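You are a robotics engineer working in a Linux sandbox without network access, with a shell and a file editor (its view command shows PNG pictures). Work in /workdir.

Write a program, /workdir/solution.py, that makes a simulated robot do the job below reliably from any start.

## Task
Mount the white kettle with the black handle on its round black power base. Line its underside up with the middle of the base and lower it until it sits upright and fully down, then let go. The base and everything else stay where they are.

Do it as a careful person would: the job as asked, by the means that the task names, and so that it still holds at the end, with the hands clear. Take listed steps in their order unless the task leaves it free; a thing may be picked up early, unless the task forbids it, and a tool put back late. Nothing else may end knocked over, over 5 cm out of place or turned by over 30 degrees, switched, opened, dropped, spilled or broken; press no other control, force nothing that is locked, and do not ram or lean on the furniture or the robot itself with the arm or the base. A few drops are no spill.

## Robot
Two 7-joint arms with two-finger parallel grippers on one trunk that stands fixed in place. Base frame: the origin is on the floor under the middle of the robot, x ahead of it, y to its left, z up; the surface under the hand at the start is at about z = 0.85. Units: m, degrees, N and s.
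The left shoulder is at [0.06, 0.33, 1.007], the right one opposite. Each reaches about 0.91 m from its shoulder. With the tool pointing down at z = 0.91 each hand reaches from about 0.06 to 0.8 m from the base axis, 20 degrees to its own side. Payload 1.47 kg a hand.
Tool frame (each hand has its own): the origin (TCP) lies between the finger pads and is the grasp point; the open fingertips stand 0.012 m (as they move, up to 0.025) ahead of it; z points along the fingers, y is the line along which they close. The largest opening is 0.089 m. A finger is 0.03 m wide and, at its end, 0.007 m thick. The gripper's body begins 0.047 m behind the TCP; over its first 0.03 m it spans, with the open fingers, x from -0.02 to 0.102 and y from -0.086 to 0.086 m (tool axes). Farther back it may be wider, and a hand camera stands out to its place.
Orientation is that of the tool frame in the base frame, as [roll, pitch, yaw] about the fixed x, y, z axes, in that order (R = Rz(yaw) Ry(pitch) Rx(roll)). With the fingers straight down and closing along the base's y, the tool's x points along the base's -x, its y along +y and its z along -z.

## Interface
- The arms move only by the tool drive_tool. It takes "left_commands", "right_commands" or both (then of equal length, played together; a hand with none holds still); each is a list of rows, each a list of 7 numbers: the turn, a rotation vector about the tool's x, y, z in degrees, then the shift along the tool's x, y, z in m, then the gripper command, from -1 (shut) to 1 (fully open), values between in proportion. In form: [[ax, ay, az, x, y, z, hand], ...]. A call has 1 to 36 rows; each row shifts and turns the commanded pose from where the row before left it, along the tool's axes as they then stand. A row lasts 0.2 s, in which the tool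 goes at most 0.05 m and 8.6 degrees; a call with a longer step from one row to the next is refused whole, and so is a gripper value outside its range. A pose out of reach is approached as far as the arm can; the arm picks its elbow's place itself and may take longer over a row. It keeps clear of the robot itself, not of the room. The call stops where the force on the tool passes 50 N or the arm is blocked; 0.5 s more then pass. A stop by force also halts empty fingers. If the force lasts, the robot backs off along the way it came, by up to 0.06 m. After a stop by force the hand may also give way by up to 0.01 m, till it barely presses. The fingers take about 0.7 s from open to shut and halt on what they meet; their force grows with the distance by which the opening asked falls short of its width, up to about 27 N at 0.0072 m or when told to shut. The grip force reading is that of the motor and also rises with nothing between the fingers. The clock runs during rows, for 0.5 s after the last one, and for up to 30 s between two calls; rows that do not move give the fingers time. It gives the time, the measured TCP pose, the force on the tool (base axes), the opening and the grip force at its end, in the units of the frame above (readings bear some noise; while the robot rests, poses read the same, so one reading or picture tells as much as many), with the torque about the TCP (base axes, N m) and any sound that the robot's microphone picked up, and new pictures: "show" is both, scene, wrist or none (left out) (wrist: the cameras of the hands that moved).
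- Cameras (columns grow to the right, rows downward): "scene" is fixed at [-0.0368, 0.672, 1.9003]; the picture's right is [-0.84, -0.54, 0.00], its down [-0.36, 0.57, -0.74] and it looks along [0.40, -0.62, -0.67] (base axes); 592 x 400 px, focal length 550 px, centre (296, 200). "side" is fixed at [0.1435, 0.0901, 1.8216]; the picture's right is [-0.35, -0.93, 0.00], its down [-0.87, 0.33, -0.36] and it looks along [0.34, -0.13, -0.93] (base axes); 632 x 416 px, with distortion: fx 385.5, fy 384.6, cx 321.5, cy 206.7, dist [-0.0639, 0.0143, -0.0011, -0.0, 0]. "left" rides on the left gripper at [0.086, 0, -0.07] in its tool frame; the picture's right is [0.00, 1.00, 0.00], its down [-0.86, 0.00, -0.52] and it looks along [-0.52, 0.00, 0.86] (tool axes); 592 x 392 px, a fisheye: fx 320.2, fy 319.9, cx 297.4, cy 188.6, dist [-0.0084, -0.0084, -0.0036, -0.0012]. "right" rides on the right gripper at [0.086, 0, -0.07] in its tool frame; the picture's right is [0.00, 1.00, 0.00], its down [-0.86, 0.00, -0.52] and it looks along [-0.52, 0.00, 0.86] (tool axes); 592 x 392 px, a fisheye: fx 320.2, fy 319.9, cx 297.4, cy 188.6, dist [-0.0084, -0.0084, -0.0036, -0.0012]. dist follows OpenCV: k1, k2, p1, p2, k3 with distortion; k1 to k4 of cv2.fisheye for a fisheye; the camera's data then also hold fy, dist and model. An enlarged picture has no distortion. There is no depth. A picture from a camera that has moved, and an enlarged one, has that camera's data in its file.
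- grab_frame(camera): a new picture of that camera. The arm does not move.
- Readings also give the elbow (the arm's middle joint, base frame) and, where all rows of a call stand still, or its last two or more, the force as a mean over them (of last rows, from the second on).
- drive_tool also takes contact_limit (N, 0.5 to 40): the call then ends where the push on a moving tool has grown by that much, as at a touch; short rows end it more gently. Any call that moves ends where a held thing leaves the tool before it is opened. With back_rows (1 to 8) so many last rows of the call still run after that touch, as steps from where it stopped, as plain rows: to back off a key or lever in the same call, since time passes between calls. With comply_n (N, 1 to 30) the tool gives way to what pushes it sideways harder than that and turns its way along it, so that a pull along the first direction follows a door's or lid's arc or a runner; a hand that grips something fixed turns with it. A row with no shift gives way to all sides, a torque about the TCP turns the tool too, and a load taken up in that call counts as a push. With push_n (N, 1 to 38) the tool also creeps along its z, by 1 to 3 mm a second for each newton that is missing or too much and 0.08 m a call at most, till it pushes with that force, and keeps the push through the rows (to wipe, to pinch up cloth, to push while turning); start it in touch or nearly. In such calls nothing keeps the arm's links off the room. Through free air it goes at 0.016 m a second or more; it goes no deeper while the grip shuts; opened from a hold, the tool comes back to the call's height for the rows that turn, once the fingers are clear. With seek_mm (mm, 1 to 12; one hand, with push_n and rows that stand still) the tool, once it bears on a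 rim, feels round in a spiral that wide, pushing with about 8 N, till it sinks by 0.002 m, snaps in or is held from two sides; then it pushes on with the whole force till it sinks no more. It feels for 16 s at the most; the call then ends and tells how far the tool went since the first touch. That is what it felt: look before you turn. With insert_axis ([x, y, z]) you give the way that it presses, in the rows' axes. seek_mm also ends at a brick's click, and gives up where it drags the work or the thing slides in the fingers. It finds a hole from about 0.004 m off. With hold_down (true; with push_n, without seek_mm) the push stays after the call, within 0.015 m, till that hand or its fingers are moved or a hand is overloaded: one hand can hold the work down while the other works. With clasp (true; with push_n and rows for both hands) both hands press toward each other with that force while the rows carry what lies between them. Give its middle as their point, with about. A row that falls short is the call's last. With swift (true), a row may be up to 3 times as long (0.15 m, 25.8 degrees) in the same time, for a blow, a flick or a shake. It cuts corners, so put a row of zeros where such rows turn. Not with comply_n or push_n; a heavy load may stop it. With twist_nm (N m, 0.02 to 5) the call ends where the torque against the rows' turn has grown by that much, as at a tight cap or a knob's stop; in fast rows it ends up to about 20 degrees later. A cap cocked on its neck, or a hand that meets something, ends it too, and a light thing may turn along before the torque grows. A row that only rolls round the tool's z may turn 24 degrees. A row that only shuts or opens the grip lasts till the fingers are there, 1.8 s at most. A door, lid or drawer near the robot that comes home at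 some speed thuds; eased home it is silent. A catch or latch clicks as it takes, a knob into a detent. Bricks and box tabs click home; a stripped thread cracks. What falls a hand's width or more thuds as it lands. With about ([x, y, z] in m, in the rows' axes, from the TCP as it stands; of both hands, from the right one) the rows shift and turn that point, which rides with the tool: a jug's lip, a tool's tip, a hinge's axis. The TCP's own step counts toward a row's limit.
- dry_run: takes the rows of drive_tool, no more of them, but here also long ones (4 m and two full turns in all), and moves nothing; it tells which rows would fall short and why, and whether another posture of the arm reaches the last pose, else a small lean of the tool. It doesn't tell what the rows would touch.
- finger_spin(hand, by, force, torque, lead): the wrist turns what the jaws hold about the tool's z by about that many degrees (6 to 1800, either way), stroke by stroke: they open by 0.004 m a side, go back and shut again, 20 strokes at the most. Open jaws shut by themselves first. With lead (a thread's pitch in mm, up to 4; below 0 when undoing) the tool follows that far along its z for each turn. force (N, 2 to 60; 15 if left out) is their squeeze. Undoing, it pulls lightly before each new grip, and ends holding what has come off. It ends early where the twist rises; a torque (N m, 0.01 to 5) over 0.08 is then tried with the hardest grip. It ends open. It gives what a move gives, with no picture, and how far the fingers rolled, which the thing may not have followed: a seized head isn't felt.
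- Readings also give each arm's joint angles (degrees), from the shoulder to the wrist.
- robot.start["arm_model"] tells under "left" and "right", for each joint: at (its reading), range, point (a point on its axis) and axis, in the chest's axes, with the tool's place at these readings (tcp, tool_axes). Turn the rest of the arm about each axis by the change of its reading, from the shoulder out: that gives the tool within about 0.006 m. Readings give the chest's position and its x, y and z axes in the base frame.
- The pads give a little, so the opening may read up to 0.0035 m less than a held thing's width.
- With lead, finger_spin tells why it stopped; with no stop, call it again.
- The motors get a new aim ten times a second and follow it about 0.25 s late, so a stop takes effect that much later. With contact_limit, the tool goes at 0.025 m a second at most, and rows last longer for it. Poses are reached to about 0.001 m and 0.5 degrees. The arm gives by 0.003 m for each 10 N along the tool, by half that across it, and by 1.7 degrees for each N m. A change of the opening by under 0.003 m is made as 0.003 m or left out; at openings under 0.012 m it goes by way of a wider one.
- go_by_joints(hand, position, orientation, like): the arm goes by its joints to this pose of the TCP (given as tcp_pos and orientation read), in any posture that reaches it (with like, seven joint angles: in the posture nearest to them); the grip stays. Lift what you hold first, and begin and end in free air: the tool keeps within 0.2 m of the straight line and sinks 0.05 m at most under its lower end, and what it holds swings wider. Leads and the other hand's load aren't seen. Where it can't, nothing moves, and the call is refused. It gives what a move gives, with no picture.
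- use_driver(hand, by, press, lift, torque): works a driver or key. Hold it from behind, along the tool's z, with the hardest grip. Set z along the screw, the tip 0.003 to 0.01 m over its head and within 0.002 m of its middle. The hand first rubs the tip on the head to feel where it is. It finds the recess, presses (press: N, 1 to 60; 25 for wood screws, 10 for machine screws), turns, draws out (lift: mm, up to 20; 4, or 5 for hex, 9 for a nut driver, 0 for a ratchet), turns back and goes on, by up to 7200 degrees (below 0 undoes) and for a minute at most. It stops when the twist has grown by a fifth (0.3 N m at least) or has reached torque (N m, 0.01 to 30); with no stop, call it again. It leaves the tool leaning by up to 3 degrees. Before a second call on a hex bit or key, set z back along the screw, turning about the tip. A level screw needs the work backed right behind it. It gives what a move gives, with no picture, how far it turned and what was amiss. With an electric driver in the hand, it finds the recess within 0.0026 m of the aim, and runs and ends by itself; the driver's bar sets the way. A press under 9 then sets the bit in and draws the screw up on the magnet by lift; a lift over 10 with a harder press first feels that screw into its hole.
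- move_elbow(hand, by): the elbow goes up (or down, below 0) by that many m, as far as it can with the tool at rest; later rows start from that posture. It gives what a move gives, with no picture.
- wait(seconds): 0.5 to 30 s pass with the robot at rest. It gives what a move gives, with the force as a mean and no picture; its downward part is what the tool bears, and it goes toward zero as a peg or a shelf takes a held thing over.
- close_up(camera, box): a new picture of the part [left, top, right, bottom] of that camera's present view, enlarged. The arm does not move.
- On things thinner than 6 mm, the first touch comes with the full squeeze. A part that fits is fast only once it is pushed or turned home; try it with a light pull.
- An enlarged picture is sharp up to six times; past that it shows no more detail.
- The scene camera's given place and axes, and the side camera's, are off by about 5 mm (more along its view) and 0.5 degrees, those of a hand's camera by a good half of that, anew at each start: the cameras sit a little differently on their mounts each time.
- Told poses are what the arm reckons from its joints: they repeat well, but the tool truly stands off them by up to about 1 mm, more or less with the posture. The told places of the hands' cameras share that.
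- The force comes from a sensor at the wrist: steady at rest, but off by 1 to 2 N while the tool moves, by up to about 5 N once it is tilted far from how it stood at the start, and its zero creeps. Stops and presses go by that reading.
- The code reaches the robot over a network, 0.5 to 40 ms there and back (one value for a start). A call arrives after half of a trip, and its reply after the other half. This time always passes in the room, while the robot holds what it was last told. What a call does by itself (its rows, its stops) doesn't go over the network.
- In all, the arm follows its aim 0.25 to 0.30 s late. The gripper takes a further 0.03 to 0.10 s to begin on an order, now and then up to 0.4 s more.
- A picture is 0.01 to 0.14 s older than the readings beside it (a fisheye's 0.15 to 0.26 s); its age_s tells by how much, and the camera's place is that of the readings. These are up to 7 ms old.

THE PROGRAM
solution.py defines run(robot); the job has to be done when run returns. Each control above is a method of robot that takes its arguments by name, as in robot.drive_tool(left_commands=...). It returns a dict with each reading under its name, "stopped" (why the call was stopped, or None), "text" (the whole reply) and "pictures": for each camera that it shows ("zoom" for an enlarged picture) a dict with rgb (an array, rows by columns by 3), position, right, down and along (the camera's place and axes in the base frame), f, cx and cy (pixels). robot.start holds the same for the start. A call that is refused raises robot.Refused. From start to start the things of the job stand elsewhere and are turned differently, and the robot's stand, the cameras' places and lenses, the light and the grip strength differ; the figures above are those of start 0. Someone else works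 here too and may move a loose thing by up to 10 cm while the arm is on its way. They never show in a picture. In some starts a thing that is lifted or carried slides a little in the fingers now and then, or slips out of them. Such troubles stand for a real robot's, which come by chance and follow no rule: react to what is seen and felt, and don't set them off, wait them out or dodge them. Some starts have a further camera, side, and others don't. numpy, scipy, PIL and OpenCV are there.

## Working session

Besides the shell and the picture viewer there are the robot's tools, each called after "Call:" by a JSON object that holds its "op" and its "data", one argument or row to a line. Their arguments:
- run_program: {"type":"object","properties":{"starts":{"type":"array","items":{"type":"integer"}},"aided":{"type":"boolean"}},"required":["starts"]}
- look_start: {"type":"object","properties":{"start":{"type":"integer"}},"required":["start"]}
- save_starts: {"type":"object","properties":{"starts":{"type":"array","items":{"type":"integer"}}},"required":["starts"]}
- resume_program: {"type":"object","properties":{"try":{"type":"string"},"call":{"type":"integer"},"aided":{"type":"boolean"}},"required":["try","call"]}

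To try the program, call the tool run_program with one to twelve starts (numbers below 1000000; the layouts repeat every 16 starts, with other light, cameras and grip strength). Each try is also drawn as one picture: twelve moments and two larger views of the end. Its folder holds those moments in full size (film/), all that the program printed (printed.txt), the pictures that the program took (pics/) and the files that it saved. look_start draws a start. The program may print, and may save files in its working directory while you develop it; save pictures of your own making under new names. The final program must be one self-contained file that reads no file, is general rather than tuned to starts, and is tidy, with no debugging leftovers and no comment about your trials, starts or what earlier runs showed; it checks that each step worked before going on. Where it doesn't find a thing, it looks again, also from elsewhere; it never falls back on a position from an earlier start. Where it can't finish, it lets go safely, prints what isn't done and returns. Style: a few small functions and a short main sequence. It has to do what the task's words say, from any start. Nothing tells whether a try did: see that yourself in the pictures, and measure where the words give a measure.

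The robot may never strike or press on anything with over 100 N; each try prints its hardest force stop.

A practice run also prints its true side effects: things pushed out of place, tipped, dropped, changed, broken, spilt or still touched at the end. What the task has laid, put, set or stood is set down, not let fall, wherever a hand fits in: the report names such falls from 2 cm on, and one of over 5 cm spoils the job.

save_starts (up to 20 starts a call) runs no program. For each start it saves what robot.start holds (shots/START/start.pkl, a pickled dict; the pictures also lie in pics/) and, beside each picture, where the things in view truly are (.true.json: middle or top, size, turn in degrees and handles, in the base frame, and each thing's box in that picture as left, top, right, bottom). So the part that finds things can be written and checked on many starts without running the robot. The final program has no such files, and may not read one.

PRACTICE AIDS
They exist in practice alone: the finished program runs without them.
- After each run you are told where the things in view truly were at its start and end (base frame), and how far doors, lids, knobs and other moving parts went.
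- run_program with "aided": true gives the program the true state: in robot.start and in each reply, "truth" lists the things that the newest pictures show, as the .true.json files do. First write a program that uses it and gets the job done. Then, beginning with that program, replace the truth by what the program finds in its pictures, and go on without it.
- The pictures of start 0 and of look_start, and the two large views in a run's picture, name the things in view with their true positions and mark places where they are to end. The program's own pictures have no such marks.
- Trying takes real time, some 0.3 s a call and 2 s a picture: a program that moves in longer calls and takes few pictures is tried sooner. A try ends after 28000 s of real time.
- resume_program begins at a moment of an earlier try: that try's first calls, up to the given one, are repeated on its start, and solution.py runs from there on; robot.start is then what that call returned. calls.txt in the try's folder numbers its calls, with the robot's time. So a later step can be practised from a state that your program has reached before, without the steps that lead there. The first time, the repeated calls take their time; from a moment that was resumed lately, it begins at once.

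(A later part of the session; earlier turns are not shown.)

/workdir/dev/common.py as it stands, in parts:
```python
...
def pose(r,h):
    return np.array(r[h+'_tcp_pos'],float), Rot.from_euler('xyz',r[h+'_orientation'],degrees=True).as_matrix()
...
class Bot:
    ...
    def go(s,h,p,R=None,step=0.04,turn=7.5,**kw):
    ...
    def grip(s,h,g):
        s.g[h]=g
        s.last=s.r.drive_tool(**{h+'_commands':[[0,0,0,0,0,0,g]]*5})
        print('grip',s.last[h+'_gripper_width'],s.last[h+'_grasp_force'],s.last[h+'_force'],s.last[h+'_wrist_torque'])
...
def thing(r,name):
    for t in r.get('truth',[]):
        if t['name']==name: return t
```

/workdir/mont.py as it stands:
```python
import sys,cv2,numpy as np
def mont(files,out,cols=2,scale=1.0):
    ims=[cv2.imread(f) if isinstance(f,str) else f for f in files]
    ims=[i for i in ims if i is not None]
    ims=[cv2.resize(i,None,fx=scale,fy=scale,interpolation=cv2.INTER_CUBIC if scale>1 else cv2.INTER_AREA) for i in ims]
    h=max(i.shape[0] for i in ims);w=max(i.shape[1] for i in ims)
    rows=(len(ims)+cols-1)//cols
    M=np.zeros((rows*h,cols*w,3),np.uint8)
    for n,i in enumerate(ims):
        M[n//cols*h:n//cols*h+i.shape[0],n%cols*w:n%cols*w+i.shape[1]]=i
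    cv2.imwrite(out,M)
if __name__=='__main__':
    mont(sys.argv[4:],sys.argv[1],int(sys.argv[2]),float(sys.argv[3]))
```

Call:
{"op": "run_program", "data": {
  "starts": [5],
  "aided": true
}}

```text
start 5: the program ran to its end; ended at 22 s after 22 calls; force stops 0; side effects: none; picture: runs/003_start5/film.png
truly, at the start (base frame, m): kettle middle [0.335, 0.144, 0.948], turned 7.0 degrees; kettle base top [0.74, 0.078, 0.867], turned -90.0 degrees; kettle lid middle [0.307, 0.141, 1.049], turned to -0.0 degrees (shut 0.0, open 82.0); measuring jug middle [0.548, -0.115, 0.922], turned -90.0 degrees; kettle switch middle [0.371, 0.051, 0.872], turned to -0.0 degrees (shut 0.0, open 14.0); rice bowl middle [0.565, 0.365, 0.884], turned -90.0 degrees; saucer middle [0.615, 0.217, 0.86], turned -90.0 degrees; electric pot heat dial middle [0.643, -0.28, 0.902], turned to 210.0 degrees (shut 210.0, open 0.0); electric pot lid middle [0.773, -0.28, 1.065], turned -90.0 degrees
truly, at the end (base frame, m): kettle middle [0.335, 0.144, 0.948], turned 7.0 degrees; kettle base top [0.74, 0.078, 0.867], turned -90.0 degrees; measuring jug middle [0.548, -0.115, 0.922], turned -90.0 degrees; kettle base middle [0.74, 0.078, 0.861], turned -90.0 degrees; saucer middle [0.615, 0.217, 0.86], turned -90.0 degrees; kettle lid middle [0.307, 0.141, 1.049], turned to -0.0 degrees (shut 0.0, open 82.0); kitchen scale tare button middle [0.725, 0.271, 0.869], slid to -0.0 (shut 0.0, open 0.002); kettle base plug middle [0.938, 0.14, 0.965], turned -90.0 degrees; kettle switch middle [0.371, 0.051, 0.872], turned to -0.0 degrees (shut 0.0, open 14.0); electric pot plug middle [0.938, -0.08, 0.965], turned -90.0 degrees; kettle base cord middle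 [0.89, 0.125, 0.872]; electric pot lid middle [0.773, -0.28, 1.065], turned -90.0 degrees; rice bowl middle [0.565, 0.365, 0.884], turned -90.0 degrees; kitchen scale middle [0.815, 0.32, 0.859], turned -94.0 degrees; electric pot heat dial middle [0.643, -0.28, 0.902], turned to 210.0 degrees (shut 210.0, open 0.0); funnel middle [1.025, 0.2, 1.112], turned -90.0 degrees
truly, parts that move: kettle lid turns from 0 (shut) to 82 (open) degrees: -0 at the start, -0 to -0 on the way, -0 at the end; kettle switch turns from 0 (shut) to 14 (open) degrees: -0 at the start, -0 to -0 on the way, -0 at the end; electric pot heat dial turns from 210 (shut) to 0 (open) degrees: 210 at the start, 210 to 210 on the way, 210 at the end; kitchen scale tare button slides from 0 (shut) to 2 (open) mm: -0 at the start, -0 to -0 on the way, -0 at the end
f, cx and cy of its own {'position': array([ 0.3108, -0.0197,  1.3483]), 'right': array([3.000e-04, 9.999e-01, 1.480e-02]), 'down': array([ 0.9284, -0.0058,  0.3717]), 'along': array([ 0.3717,  0.0136, -0.9283]), 'f': 638.6, 'cx': -47.2, 'cy': 566.4, 'age_s': 0.227, 'rgb': (592, 592, 3)}
right at [ 0.3824 -0.0358  1.2289] err 0.0338 F [-0.2, 0.5, -0.1] T [-0.07, -0.04, 0.02] q [-8.8, 4.6, 45.8, 69.7, 12.1, 110.1, -175.4] w 0.0887
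2.51 times; it has an f, cx and cy of its own {'position': array([ 0.3261, -0.0983,  1.3029]), 'right': array([-0.5675,  0.784 ,  0.2514]), 'down': array([0.7865, 0.4259, 0.4471]), 'along': array([ 0.2435,  0.4515, -0.8584]), 'f': 805.0, 'cx': 70.7, 'cy': 404.4, 'age_s': 0.225, 'rgb': (592, 592, 3)}
STOPPED stopped in row 10 (right hand): the arm was blocked (forearm on something outside); the commanded pose is now the measured one
right at [ 0.3624 -0.084   1.0986] err 0.0394 F [-0.2, -0.1, -0.1] T [0.01, -0.06, 0.0] q [-39.4, 107.7, 142.6, 128.7, -66.5, 102.5, -175.0] w 0.0887
2.30 times; it has an f, cx and cy of its own {'position': array([ 0.358 , -0.1945,  1.1004]), 'right': array([-0.9973,  0.0267,  0.0685]), 'down': array([0.0736, 0.3431, 0.9364]), 'along': array([ 0.0015,  0.9389, -0.3441]), 'f': 737.8, 'cx': 245.9, 'cy': 341.6, 'age_s': 0.228, 'rgb': (592, 592, 3)}
4.33 times; it has an f, cx and cy of its own {'position': array([ 0.358 , -0.1944,  1.1004]), 'right': array([-0.9973,  0.0267,  0.0685]), 'down': array([0.0735, 0.3431, 0.9364]), 'along': array([ 0.0015,  0.9389, -0.3441]), 'f': 1387.5, 'cx': 499.4, 'cy': 253.9, 'age_s': 0.225, 'rgb': (592, 592, 3)}
right at [ 0.3783 -0.0519  1.1992] err 0.0003 F [-0.3, 0.2, -0.8] T [0.01, -0.04, 0.0] q [-21.2, 68.8, 133.6, 78.8, -46.0, 121.2, -161.7] w 0.0887
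right at [ 0.4542 -0.1262  1.2808] err 0.0012 F [-0.4, 0.2, 0.1] T [-0.02, -0.01, -0.04] q [-53.9, 65.1, 148.0, 117.9, -88.1, 99.2, -118.7] w 0.0887
right at [0.5527 0.0812 1.2369] err 0.0006 F [-0.4, 0.0, 0.1] T [0.0, 0.01, 0.03] q [2.0, 39.0, 90.4, 76.7, -99.8, 99.3, -96.9] w 0.0887
right at [0.63   0.0677 1.1435] err 0.0995 F [-0.5, 0.0, -0.3] T [0.0, -0.07, -0.01] q [26.5, 56.0, 83.2, 23.2, -87.3, 104.1, -129.8] w 0.0887
2.69 times; it has an f, cx and cy of its own {'position': array([0.5226, 0.0742, 1.1775]), 'right': array([0.064 , 0.9976, 0.0254]), 'down': array([ 0.5975, -0.0586,  0.7998]), 'along': array([ 0.7993, -0.0359, -0.5998]), 'f': 861.0, 'cx': 269.8, 'cy': 610.9, 'age_s': 0.228, 'rgb': (592, 592, 3)}
```

```bash
cd /workdir; head -c 1500 runs/003_start5/printed.txt; ls runs/003_start5/pics | grep png | tr '\n' ' '; python3 mont.py v/z.png 3 1 $(ls runs/003_start5/pics/*zoom.png) $(ls runs/003_start5/pics/*right.png | tail -n 3)
```

```text
left at [0.3348 0.2016 1.2496] err 0.0007 F [-0.1, 0.1, -0.3] T [-0.01, -0.02, -0.01] q [67.7, -26.3, -25.4, 90.1, -12.0, 113.5, -140.3] w 0.0887
left at [0.3511 0.4503 1.2503] err 0.0012 F [-0.1, -0.3, 0.1] T [0.03, -0.03, 0.0] q [68.8, -42.5, -41.1, 85.4, -32.5, 124.6, -163.9] w 0.0887
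right at [ 0.3842 -0.0765  1.2497] err 0.0004 F [-0.1, 0.4, -0.3] T [-0.07, -0.03, 0.0] q [41.2, -1.9, -3.0, 70.9, -0.1, 110.9, -141.9] w 0.0887
right at [ 0.3856 -0.0191  1.2645] err 0.1473 F [-0.3, -0.4, 0.3] T [0.06, -0.04, -0.02] q [39.4, 28.7, -1.2, 22.0, 10.1, 135.7, -135.0] w 0.0887
1.99 times; it has an f, cx and cy of its own {'position': array([ 0.3108, -0.0197,  1.3483]), 'right': array([3.000e-04, 9.999e-01, 1.480e-02]), 'down': array([ 0.9284, -0.0058,  0.3717]), 'along': array([ 0.3717,  0.0136, -0.9283]), 'f': 638.6, 'cx': -47.2, 'cy': 566.4, 'age_s': 0.227, 'rgb': (592, 592, 3)}
right at [ 0.3824 -0.0358  1.2289] err 0.0338 F [-0.2, 0.5, -0.1] T [-0.07, -0.04, 0.02] q [-8.8, 4.6, 45.8, 69.7, 12.1, 110.1, -175.4] w 0.0887
2.51 times; it has an f, cx and cy of its own {'position': array([ 0.3261, -0.0983,  1.3029]), 'right': array([-0.5675,  0.784 ,  0.2514]), 'down': array([0.7865, 0.4259, 0.4471]), 'along': array([ 0.2435,  0.4515, -0.8584]), 'f': 805.0, 'cx': 70.7, 'cy': 404.4, 'age_s': 0.225, 'rgb': (592, 592, 3)}
STOPPED stopped in row 10 (right hand): the arm was blocked (forearm on something outside); the commanded pose is now the measured one
right at [ 0.3624 -0.084   1000_left.png 000_right.png 000_scene.png 000_side.png 006_right.png 007_zoom.png 009_right.png 010_zoom.png 013_right.png 014_zoom.png 015_right.png 016_zoom.png 019_right.png 022_right.png 024_right.png 025_zoom.png 
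```

View /workdir/v/z.png

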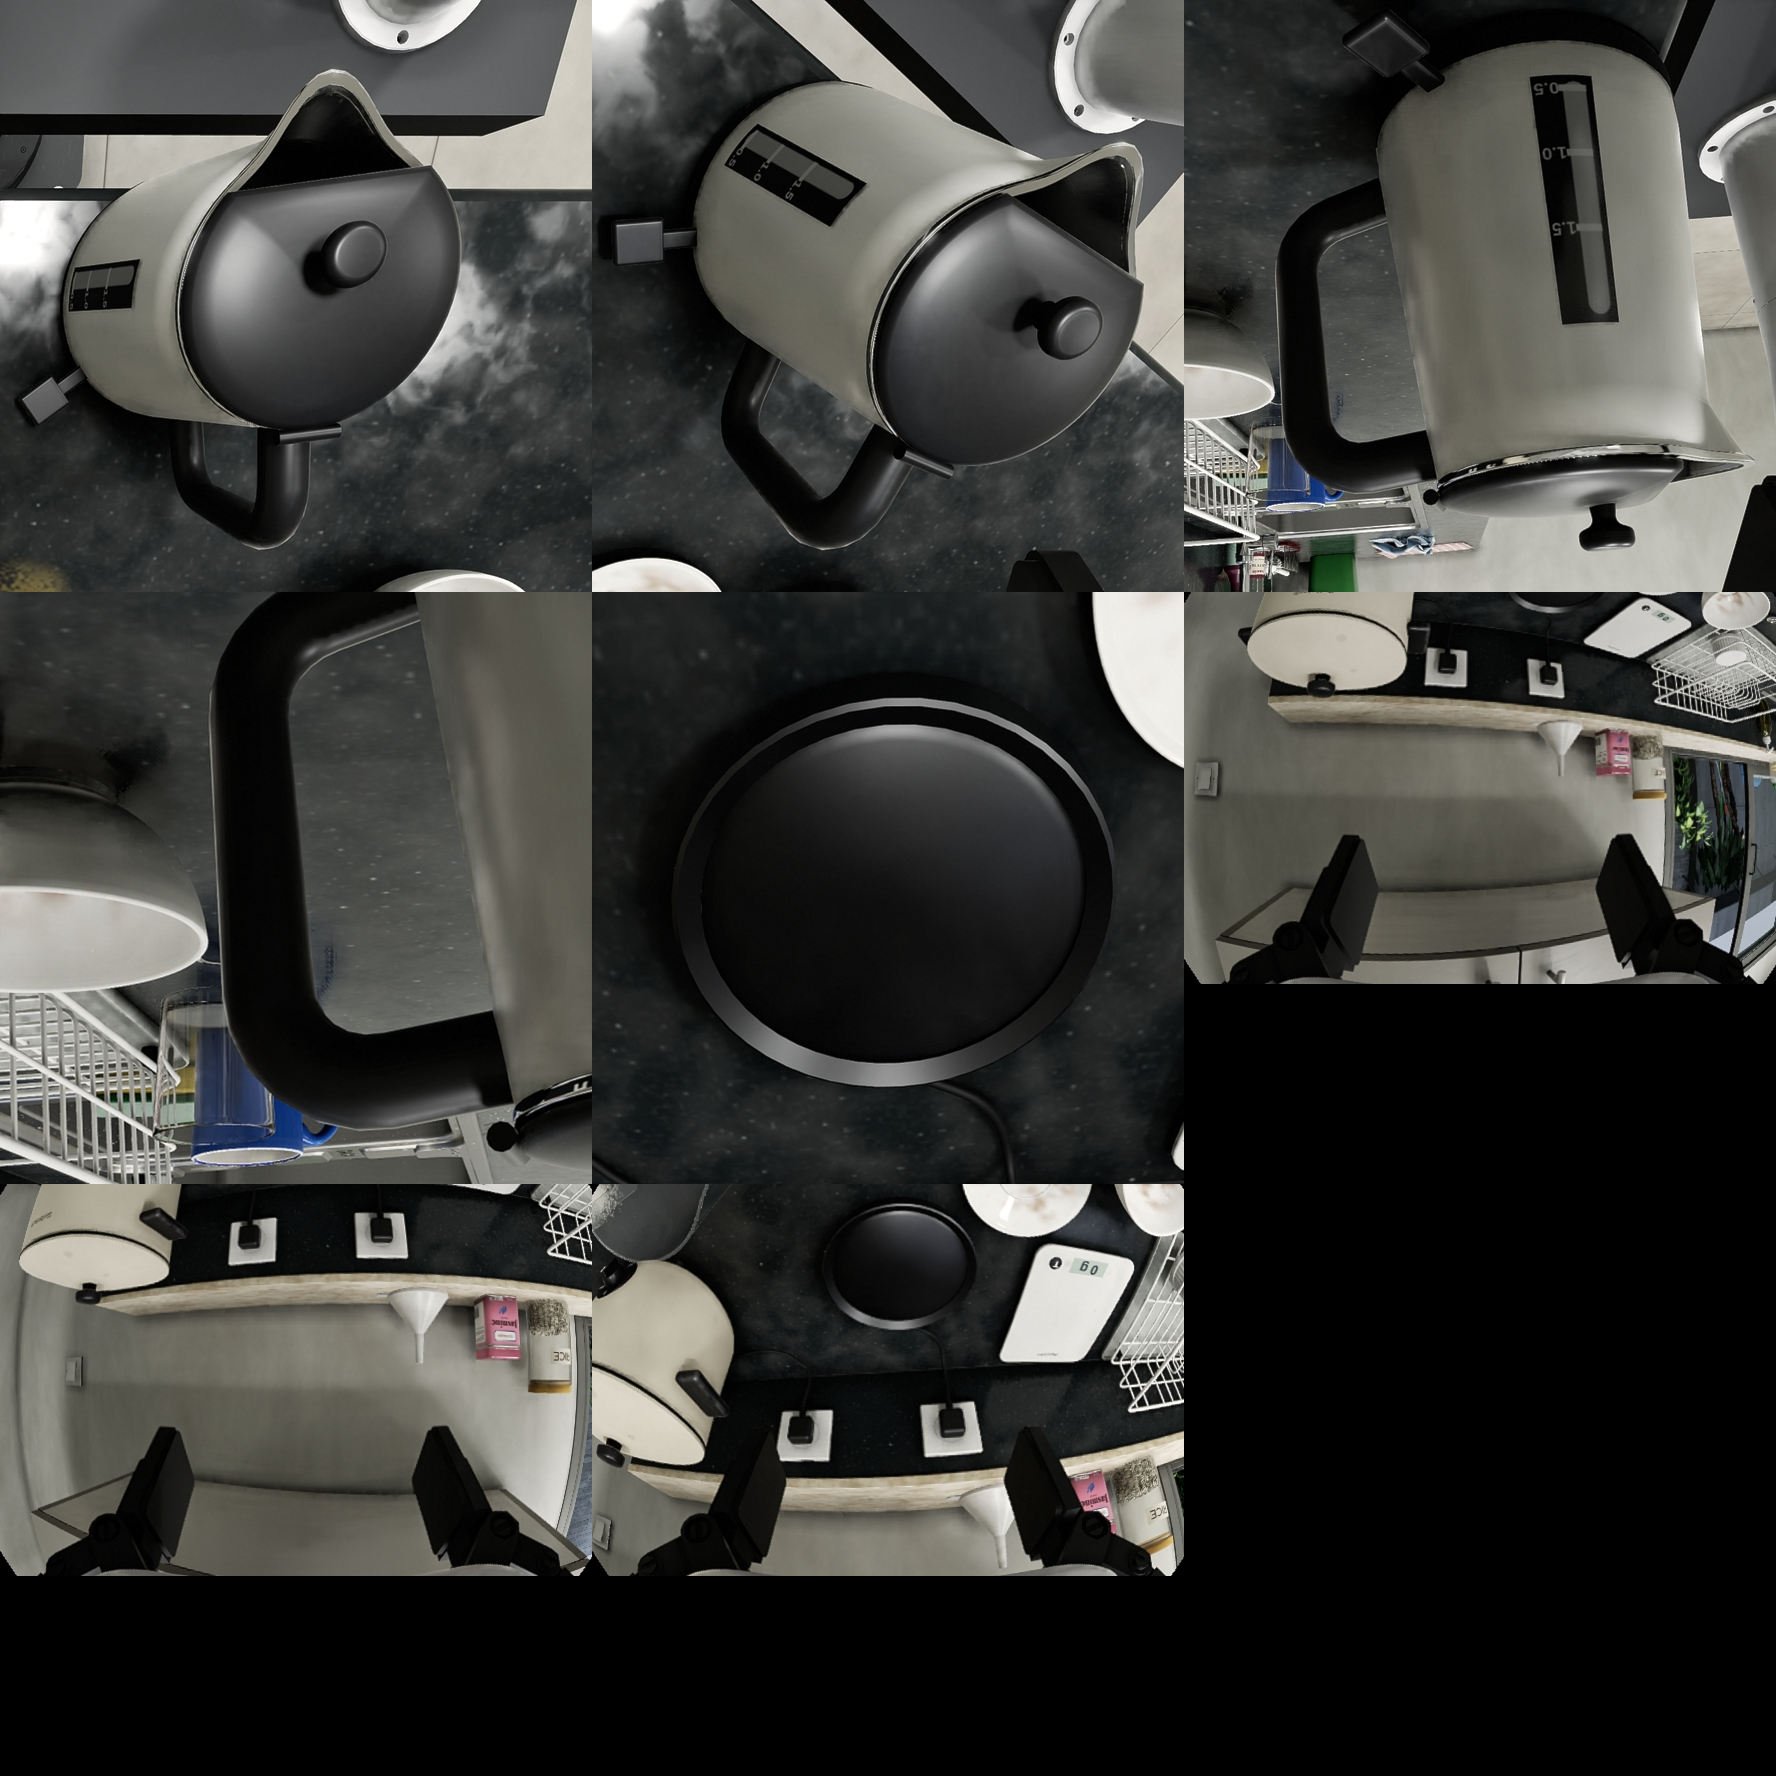

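```bash
cd /workdir; cat > dev/meas.py <<'E'
import pickle,numpy as np,cv2
out=pickle.load(open('runs/003_start5/out.pkl','rb'))
zs=[o for o in out if 'dist' not in o]
ax=np.array([0.307,0.141,0.85]); yaw=np.radians(7); e=np.array([np.cos(yaw),np.sin(yaw),0])
def proj(c,P):
    d=P-c['position']; z=d@c['along']
    return np.stack([c['cx']+c['f']*(d@c['right'])/z,c['cy']+c['f']*(d@c['down'])/z],-1)
c=zs[2]
S=4000
r=np.arange(-0.11,0.16,1/S); h=np.arange(0.25,-0.03,-1/S)
Rr,H=np.meshgrid(r,h)
P=ax+Rr[...,None]*e+H[...,None]*np.array([0,0,1.])
uv=proj(c,P).astype(np.float32)
im=cv2.remap(c['rgb'][...,::-1].copy(),uv[...,0],uv[...,1],cv2.INTER_CUBIC)
im=(255*(im/255.)**0.6).astype(np.uint8)
for x in np.arange(-0.1,0.16,0.02):
    u=int((x+0.11)*S); cv2.line(im,(u,0),(u,im.shape[0]),(0,160,0),1); cv2.putText(im,'%d'%round(x*1000),(u+2,12),0,0.45,(0,255,255),1)
for z in np.arange(0,0.25,0.02):
    v=int((0.25-z)*S); cv2.line(im,(0,v),(im.shape[1],v),(0,160,0),1); cv2.putText(im,'%d'%round(z*1000),(2,v-2),0,0.45,(0,255,255),1)
cv2.imwrite('v/m.png',im)
E
python3 dev/meas.py
```

```text
(no output)
```

View /workdir/v/m.png

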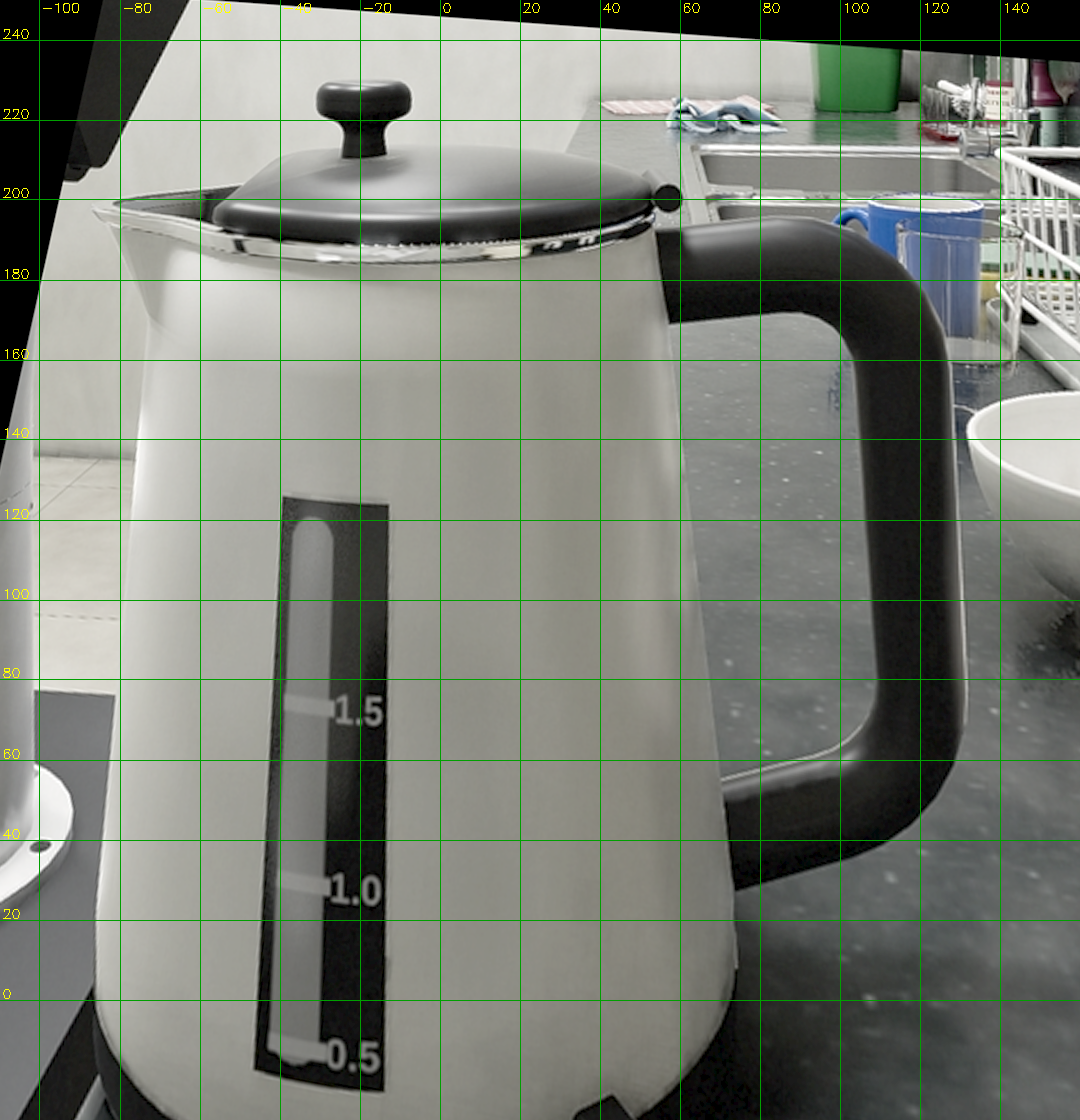

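```bash
cd /workdir; cat > dev/kin.py <<'E'
import numpy as np, pickle
from scipy.spatial.transform import Rotation as Rot
def rotm(a,t):
    K=np.array([[0,-a[2],a[1]],[a[2],0,-a[0]],[-a[1],a[0],0]]); return np.eye(3)+np.sin(t)*K+(1-np.cos(t))*K@K
class Arm:
    def __init__(s,start,h):
        m=start['arm_model'][h]; s.h=h
        s.q0=np.radians(m['at']); s.lim=np.radians(m['range']); c=np.array(start['chest position'])
        s.pt=np.array(m['point'])+c; s.ax=np.array(m['axis']); s.ax/=np.linalg.norm(s.ax,axis=1)[:,None]
        s.tcp=np.array(m['tcp'])+c; s.R=Rot.from_matrix(np.array(m['tool_axes']).T).as_matrix()
    def fk(s,q):
        R=np.eye(3);t=np.zeros(3);P=[];A=[]
        for i in range(7):
            P.append(R@s.pt[i]+t);A.append(R@s.ax[i])
            Ri=rotm(s.ax[i],q[i]-s.q0[i]); t=t+R@(s.pt[i]-Ri@s.pt[i]); R=R@Ri
        return R@s.tcp+t,R@s.R,np.array(P),np.array(A)
    def ik(s,p,R,q,it=60):
        q=q.copy()
        for _ in range(it):
            x,X,P,A=s.fk(q); e=np.r_[p-x,0.3*Rot.from_matrix(R@X.T).as_rotvec()]
            if np.linalg.norm(e)<2e-4: return q,True
            J=np.vstack([np.cross(A,x-P).T,0.3*A.T])
            d=J.T@np.linalg.solve(J@J.T+1e-4*np.eye(6),e); d*=min(1,0.3/np.abs(d).max())
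            q=np.clip(q+d,s.lim[:,0],s.lim[:,1])
        return q,False
def load(s): return pickle.load(open(f'/workdir/shots/{s}/start.pkl','rb'))
E
cat > dev/t1.py <<'E'
import sys; sys.path.insert(0,'dev')
from kin import *
np.set_printoptions(precision=3,suppress=True)
st=load(5); a=Arm(st,'right')
for q in ([-39.4, 107.7, 142.6, 128.7, -66.5, 102.5, -175.0],[26.5, 56.0, 83.2, 23.2, -87.3, 104.1, -129.8],[0]*7):
    x,X,P,A=a.fk(np.radians(q)); print(x,P[3],P[4],P[6])
print(A,X)
a=Arm(st,'left'); x,X,P,A=a.fk(np.zeros(7)); print(x,P,A,X)
def ray(c,u,v):
    x,y=(u-c['cx'])/c['f'],(v-c['cy'])/c['f']
    if c.get('model')=='fisheye':
        r=np.hypot(x,y); th=r
        for _ in range(9): th=r/(1+sum(k*th**(2*i+2) for i,k in enumerate(c['dist'])))
        x,y=x*np.tan(th)/r,y*np.tan(th)/r
    d=c['along']+x*c['right']+y*c['down']; return d/np.linalg.norm(d)
def tri(L):
    M=np.zeros((3,3));b=np.zeros(3)
    for o,d in L: Q=np.eye(3)-np.outer(d,d); M+=Q;b+=Q@o
    return np.linalg.solve(M,b)
out=pickle.load(open('runs/003_start5/out.pkl','rb'))
c14=load(14)['pictures']['scene'];c15=load(15)['pictures']['scene'];cf=out[8];cg=out[9]
print('cabinet corner (nominal stand)',tri([(c14['position'],ray(c14,195,133)),(c15['position']-[.05,0,0],ray(c15,138,119)),(cf['position']-[0,.05,0],ray(cf,34,348)),(cg['position']-[0,.05,0],ray(cg,33,327))]))
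print('shelf end',tri([(cf['position']-[0,.05,0],ray(cf,86,112)),(load(0)['pictures']['scene']['position']+[0,.05,0],ray(load(0)['pictures']['scene'],241,68))]))
E
python3 dev/t1.py
```

```text
[ 0.363 -0.084  1.099] [ 0.306 -0.491  0.958] [ 0.373 -0.298  1.243] [ 0.368 -0.178  1.215]
[0.63  0.067 1.143] [ 0.257 -0.173  1.166] [0.489 0.013 1.352] [0.574 0.068 1.282]
[-0.041 -0.33   1.889] [ 0.113 -0.33   1.3  ] [ 0.035 -0.33   1.642] [-0.041 -0.33   1.739]
[[ 0.  0.  1.]
 [ 0.  1.  0.]
 [ 0. -0.  1.]
 [-0.  1. -0.]
 [ 0.  0.  1.]
 [-0.  1.  0.]
 [ 0.  0.  1.]] [[-1.  0.  0.]
 [-0. -1.  0.]
 [ 0.  0.  1.]]
[-0.041  0.33   1.889] [[ 0.06   0.33   1.007]
 [ 0.06   0.33   1.007]
 [ 0.06   0.33   1.3  ]
 [ 0.113  0.33   1.3  ]
 [ 0.035  0.33   1.643]
 [ 0.035  0.33   1.643]
 [-0.041  0.33   1.739]] [[ 0.  0. -1.]
 [ 0.  1.  0.]
 [ 0. -0. -1.]
 [-0.  1. -0.]
 [-0. -0. -1.]
 [-0.  1. -0.]
 [ 0.  0. -1.]] [[-1. -0. -0.]
 [ 0. -1. -0.]
 [-0. -0.  1.]]
cabinet corner (nominal stand) [ 0.646 -0.213  1.239]
shelf end [ 0.941 -0.488  1.058]
```

```bash
cd /workdir; cat >> dev/t1.py <<'E'
print('right end front',tri([(cf['position'],ray(cf,34,348)),(cg['position'],ray(cg,33,327))]), cf['position'],cg['position'])
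for (u,v) in [(34,348),(296,362),(102,297),(296,298),(530,305)]:
    d=ray(cf,u,v); print((u,v),[ (cf['position']+d*(z-cf['position'][2])/d[2]).round(3) for z in (1.4,1.45,1.5)])
for c,u,v,o in [(c14,195,133,0),(c15,138,119,.05)]:
    d=ray(c,u,v); print([ (c['position']-[o,0,0]+d*(z-c['position'][2])/d[2]).round(3) for z in (1.4,1.45,1.5)])
c2=load(2)['pictures']['scene']
for u,v in [(168,293),(146,85)]:
    d=ray(c2,u,v); print([ (c2['position']+d*(z-c2['position'][2])/d[2]).round(3) for z in (1.4,1.45,1.5)])
E
python3 dev/t1.py | tail -n 10
```

```text
right end front [ 0.747 -0.455  1.461] [ 0.349 -0.15   1.252] [0.449 0.101 1.2  ]
(34, 348) [array([ 0.629, -0.364,  1.4  ]), array([ 0.723, -0.437,  1.45 ]), array([ 0.818, -0.509,  1.5  ])]
(296, 362) [array([ 0.632, -0.086,  1.4  ]), array([ 0.727, -0.064,  1.45 ]), array([ 0.822, -0.042,  1.5  ])]
(102, 297) [array([ 0.863, -0.365,  1.4  ]), array([ 1.036, -0.437,  1.45 ]), array([ 1.209, -0.509,  1.5  ])]
(296, 298) [array([ 0.868, -0.031,  1.4  ]), array([1.042, 0.008, 1.45 ]), array([1.217, 0.048, 1.5  ])]
(530, 305) [array([0.631, 0.27 , 1.4  ]), array([0.726, 0.412, 1.45 ]), array([0.821, 0.553, 1.5  ])]
[array([0.735, 0.312, 1.4  ]), array([0.742, 0.408, 1.45 ]), array([0.75 , 0.504, 1.5  ])]
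[array([0.75 , 0.304, 1.4  ]), array([0.741, 0.395, 1.45 ]), array([0.733, 0.486, 1.5  ])]
[array([0.754, 0.363, 1.4  ]), array([0.748, 0.394, 1.45 ]), array([0.742, 0.425, 1.5  ])]
[array([ 0.748, -0.003,  1.4  ]), array([0.743, 0.062, 1.45 ]), array([0.738, 0.128, 1.5  ])]
```

```bash
cd /workdir; cat >> dev/common.py <<'E'
def grasp_pose(axis,yaw,r,z,tilt,cam_out=True):
    e=np.array([np.cos(yaw),np.sin(yaw),0]); up=np.array([0,0,1.]); t=np.radians(tilt)
    tz=-np.sin(t)*e-np.cos(t)*up; tx=np.cos(t)*e-np.sin(t)*up
    if not cam_out: tx=-tx
    return np.array([axis[0],axis[1],0.85])+r*e+z*up,np.column_stack([tx,np.cross(tz,tx),tz])
def kstate(r):
    k=thing(r,'kettle'); l=thing(r,'kettle lid')
    print('   K',k and (k['centre'],k['yaw'],k['tilt'],k['foot_top_z']),l and (l['centre'],l['now']))
E
cat > dev/e3.py <<'E'
def run(robot):
    b=Bot(robot); s=robot.start
    k=np.array(thing(s,'kettle lid')['centre']); yaw=np.radians(thing(s,'kettle')['yaw'])
    p,R=pose(s,'left'); b.go('left',[p[0],p[1],1.2]); b.go('left',[0.35,0.45,1.2])
    h='right'
    for (r,z,tilt) in [(0.112,0.172,45),(0.085,0.182,10),(0.123,0.13,60)]:
        print('== grasp',r,z,tilt)
        p,R=grasp_pose(k,yaw,r,z,tilt)
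        b.go(h,p-0.08*R[:,2],R); b.go(h,p,R,step=0.02); b.grip(h,-1)
        b.go(h,p+[0,0,0.03],R,step=0.005,show='scene'); kstate(b.last)
        w=robot.wait(seconds=3); print('wait',w[h+'_force'],w[h+'_wrist_torque']); kstate(robot.grab_frame(camera='scene'))
        robot.grab_frame(camera=h)
        b.go(h,p,R,step=0.005,show='scene'); kstate(b.last)
        b.grip(h,1)
        b.go(h,p-0.08*R[:,2],R,step=0.02,show='scene'); kstate(b.last)
        k=np.array(thing(b.last,'kettle lid')['centre']); yaw=np.radians(thing(b.last,'kettle')['yaw'])
E
cat dev/common.py dev/e3.py > solution.py
```

```text
(no output)
```

Call:
{"op": "run_program", "data": {
  "starts": [1],
  "aided": true
}}

```text
start 1: the program ran to its end; ended at 53 s after 32 calls; force stops 0; side effects: none; picture: runs/004_start1/film.png
truly, at the start (base frame, m): kettle middle [0.3, 0.052, 0.948], turned -94.0 degrees; kettle base top [0.74, 0.028, 0.867], turned -90.0 degrees; kettle lid middle [0.302, 0.079, 1.049], turned to -0.0 degrees (shut 0.0, open 82.0); kettle switch middle [0.202, 0.034, 0.872], turned to -0.0 degrees (shut 0.0, open 14.0); measuring jug middle [0.548, -0.165, 0.922], turned -90.0 degrees; rice bowl middle [0.565, 0.315, 0.884], turned -90.0 degrees; saucer middle [0.615, 0.167, 0.86], turned -90.0 degrees; electric pot heat dial middle [0.643, -0.33, 0.902], turned to 210.0 degrees (shut 210.0, open 0.0); kitchen scale tare button middle [0.725, 0.221, 0.869], slid to -0.0 (shut 0.0, open 0.002)
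truly, at the end (base frame, m): kettle middle [0.301, 0.045, 0.948], turned -94.0 degrees; kettle base top [0.74, 0.028, 0.867], turned -90.0 degrees; kettle lid middle [0.304, 0.073, 1.049], turned to -0.0 degrees (shut 0.0, open 82.0); kettle switch middle [0.203, 0.028, 0.872], turned to 0.0 degrees (shut 0.0, open 14.0); measuring jug middle [0.548, -0.165, 0.922], turned -90.0 degrees; teaspoon middle [0.535, 0.555, 0.857], turned -68.0 degrees; rice bowl middle [0.565, 0.315, 0.884], turned -90.0 degrees; electric pot heat dial middle [0.643, -0.33, 0.902], turned to 210.0 degrees (shut 210.0, open 0.0); tumbler middle [0.565, 0.675, 0.896], turned -90.0 degrees
truly, parts that move: kettle lid turns from 0 (shut) to 82 (open) degrees: -0 at the start, -0 to -0 on the way, -0 at the end; kettle switch turns from 0 (shut) to 14 (open) degrees: -0 at the start, -0 to -0 on the way, 0 at the end; electric pot heat dial turns from 210 (shut) to 0 (open) degrees: 210 at the start, 210 to 210 on the way, 210 at the end; kitchen scale tare button slides from 0 (shut) to 2 (open) mm: -0 at the start, -0 to -0 on the way, -0 at the end
 -94.0, 10, [0.853, 1.084]) ([0.303, 0.079, 1.063], -0.0)
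right at [ 0.2967 -0.0097  1.0353] err 0.0035 F [0.7, -2.7, 0.5] T [0.34, -0.22, -0.19] q [138.5, -65.8, -55.4, 126.7, -51.8, 88.4, -169.5] w 0.0237
   K ([0.301, 0.046, 0.95], -94.0, 1, [0.85, 1.05]) ([0.304, 0.076, 1.05], -0.0)
grip 0.0889 0.0 [-0.4, 0.3, 0.0] [-0.04, -0.06, -0.02]
right at [ 0.294  -0.0199  1.1079] err 0.0041 F [-0.4, 0.6, -0.1] T [-0.07, -0.05, -0.01] q [141.3, -59.1, -49.9, 114.2, -44.7, 98.6, -172.3] w 0.0889
   K ([0.301, 0.045, 0.948], -94.0, 0, [0.85, 1.046]) ([0.304, 0.073, 1.049], -0.0)
== grasp 0.123 0.13 60
STOPPED stopped in row 7 (right hand): the arm was blocked (forearm on something outside); the commanded pose is now the measured one
right at [ 0.2943 -0.0906  1.0481] err 0.04 F [-0.8, 1.4, 0.2] T [-0.13, -0.1, -0.1] q [116.3, -109.0, -47.6, 152.7, -63.8, 82.7, -175.8] w 0.0889
STOPPED stopped in row 2 (right hand): the arm was blocked (forearm on something outside); the commanded pose is now the measured one
right at [ 0.295  -0.0901  1.0479] err 0.079 F [-0.8, 1.4, 0.2] T [-0.15, -0.11, -0.1] q [116.3, -109.0, -47.6, 152.9, -64.4, 82.6, -175.7] w 0.0889
grip 0.0 23.0 [-0.8, 1.4, 0.3] [-0.16, -0.11, -0.1]
STOPPED stopped in row 2 (right hand): the arm was blocked (forearm on something outside); the commanded pose is now the measured one
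right at [ 0.296  -0.0903  1.0472] err 0.0551 F [-0.9, 1.3, 0.2] T [-0.14, -0.11, -0.09] q [116.3, -109.0, -47.5, 153.2, -65.1, 82.8, -175.4] w 0.0
   K ([0.301, 0.045, 0.948], -94.0, 0, [0.85, 1.046]) ([0.304, 0.073, 1.049], -0.0)
wait [-0.8, 1.5, 0.1] [-0.14, -0.11, -0.09]
   K ([0.301, 0.045, 0.948], -94.0, 0, [0.85, 1.046]) ([0.304, 0.073, 1.049], -0.0)
STOPPED stopped in row 3 (right hand): the arm was blocked (forearm on something outside); the commanded pose is now the measured one
right at [ 0.296  -0.0892  1.0459] err 0.0768 F [-0.7, 1.5, 0.3] T [-0.16, -0.09, -0.09] q [116.1, -109.1, -47.6, 153.7, -65.8, 82.6, -175.4] w 0.0
   K ([0.301, 0.045, 0.948], -94.0, 0, [0.85, 1.046]) ([0.304, 0.073, 1.049], -0.0)
grip 0.0889 0.0 [-0.8, 1.4, 0.2] [-0.15, -0.11, -0.11]
STOPPED stopped in row 2 (right hand): the arm was blocked (forearm on something outside); the commanded pose is now the measured one
right at [ 0.2965 -0.0901  1.0466] err 0.0396 F [-0.7, 1.6, 0.1] T [-0.15, -0.1, -0.09] q [116.0, -109.2, -47.4, 154.0, -66.2, 82.6, -175.4] w 0.0889
   K ([0.301, 0.045, 0.948], -94.0, 0, [0.85, 1.046]) ([0.304, 0.073, 1.049], -0.0)
```

```bash
cd /workdir; head -n 28 runs/004_start1/printed.txt; ls runs/004_start1/pics | grep png | tr '\n' ' '; python3 mont.py v/z.png 2 1 $(ls runs/004_start1/pics/*scene.png | sed -n '3p;7p') $(ls runs/004_start1/pics/*right.png | sed -n '2p;3p')
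```

```text
left at [0.3616 0.1507 1.2001] err 0.0006 F [-0.1, 0.1, -0.1] T [-0.02, 0.0, 0.0] q [63.5, -21.1, -23.3, 96.9, -8.4, 102.5, -140.2] w 0.0889
left at [0.3506 0.4489 1.2009] err 0.0015 F [0.2, -0.1, 0.1] T [0.01, 0.02, 0.0] q [61.4, -46.9, -39.9, 99.2, -31.6, 116.5, -163.5] w 0.0889
== grasp 0.112 0.172 45
right at [ 0.2912 -0.0891  1.079 ] err 0.0011 F [-0.7, 1.4, 0.1] T [-0.13, -0.09, -0.09] q [116.5, -104.9, -44.4, 150.0, -59.0, 79.5, -175.3] w 0.0889
right at [ 0.2935 -0.0326  1.0217] err 0.0008 F [-0.4, 1.5, 0.4] T [-0.16, -0.07, -0.06] q [120.1, -103.0, -57.8, 153.5, -73.4, 71.6, -171.2] w 0.0889
grip 0.0237 27.8 [-1.0, 3.8, 0.8] [-0.12, -0.1, -0.08]
right at [ 0.2939 -0.0335  1.0524] err 0.0009 F [-0.8, 1.7, -7.0] T [-0.49, -0.08, -0.09] q [122.8, -101.0, -52.7, 150.1, -69.1, 72.9, -170.7] w 0.0237
   K ([0.298, 0.036, 0.966], -94.0, 11, [0.849, 1.082]) ([0.302, 0.082, 1.06], -0.0)
wait [-0.9, 1.3, -6.2] [-0.45, -0.09, -0.1]
   K ([0.299, 0.036, 0.966], -94.0, 11, [0.849, 1.082]) ([0.302, 0.082, 1.06], -0.0)
right at [ 0.2935 -0.0337  1.0242] err 0.0025 F [-0.8, -1.7, 0.5] T [0.14, -0.09, -0.09] q [119.1, -104.0, -58.3, 153.9, -73.2, 70.6, -172.1] w 0.0237
   K ([0.299, 0.049, 0.949], -94.0, 1, [0.85, 1.049]) ([0.302, 0.078, 1.05], -0.0)
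grip 0.0889 0.1 [-0.6, 1.2, 0.5] [-0.14, -0.08, -0.07]
right at [ 0.2902 -0.087   1.0785] err 0.0022 F [-0.6, 1.4, -0.1] T [-0.12, -0.08, -0.07] q [116.5, -102.6, -44.3, 149.4, -58.1, 79.2, -175.3] w 0.0889
   K ([0.3, 0.048, 0.948], -94.0, 0, [0.85, 1.046]) ([0.302, 0.076, 1.049], -0.0)
== grasp 0.085 0.182 10
right at [ 0.2958 -0.0221  1.1099] err 0.0013 F [-0.5, 0.7, -0.2] T [-0.08, -0.09, -0.01] q [140.2, -60.0, -49.2, 114.9, -44.7, 98.0, -172.3] w 0.0889
right at [ 0.296  -0.0086  1.0325] err 0.0005 F [-0.1, 0.6, 0.1] T [-0.1, -0.03, -0.01] q [139.7, -64.7, -56.2, 125.7, -51.3, 89.5, -169.8] w 0.0889
grip 0.0237 28.3 [-1.5, -0.2, 0.3] [-0.05, -0.01, 0.02]
right at [ 0.296  -0.0085  1.0611] err 0.0009 F [-0.1, 0.5, -8.9] T [-0.49, 0.01, 0.0] q [140.2, -62.4, -53.8, 121.7, -48.7, 91.8, -170.3] w 0.0237
   K ([0.3, 0.036, 0.97], -94.0, 9, [0.855, 1.084]) ([0.303, 0.079, 1.065], -0.0)
wait [-0.2, 0.5, -8.9] [-0.48, 0.0, 0.0]
   K ([0.3, 0.034, 0.969], -94.0, 10, [0.853, 1.084]) ([0.303, 0.079, 1.063], -0.0)
right at [ 0.2967 -0.0097  1.0353] err 0.0035 F [0.7, -2.7, 0.5] T [0.34, -0.22, -0.19] q [138.5, -65.8, -55.4, 126.7, -51.8, 88.4, -169.5] w 0.0237
   K ([0.301, 0.046, 0.95], -94.0, 1, [0.85, 1.05]) ([0.304, 0.076, 1.05], -0.0)
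grip 0.0889 0.0 [-0.4, 0.3, 0.0] [-0.04, -0.06, -0.02]
right at [ 0.294  -0.0199  1.1079] err 0.0041 F [-0.4, 0.6, -0.1] T [-0.07, -0.05, -0.01] q [141.3, -59.1, -49.9, 114.2, -44.7, 98.6, -172.3] w 0.0889
   K ([0.301, 0.045, 0.948], -94.0, 0, [0.85, 1.046]) ([0.304, 0.073, 1.049], -0.0)
000_left.png 000_right.png 000_scene.png 000_side.png 007_scene.png 009_scene.png 010_right.png 011_scene.png 013_scene.png 018_scene.png 020_scene.png 021_right.png 022_scene.png 024_scene.png 028_scene.png 030_scene.png 031_right.png 032_scene.png 034_scene.png 
```

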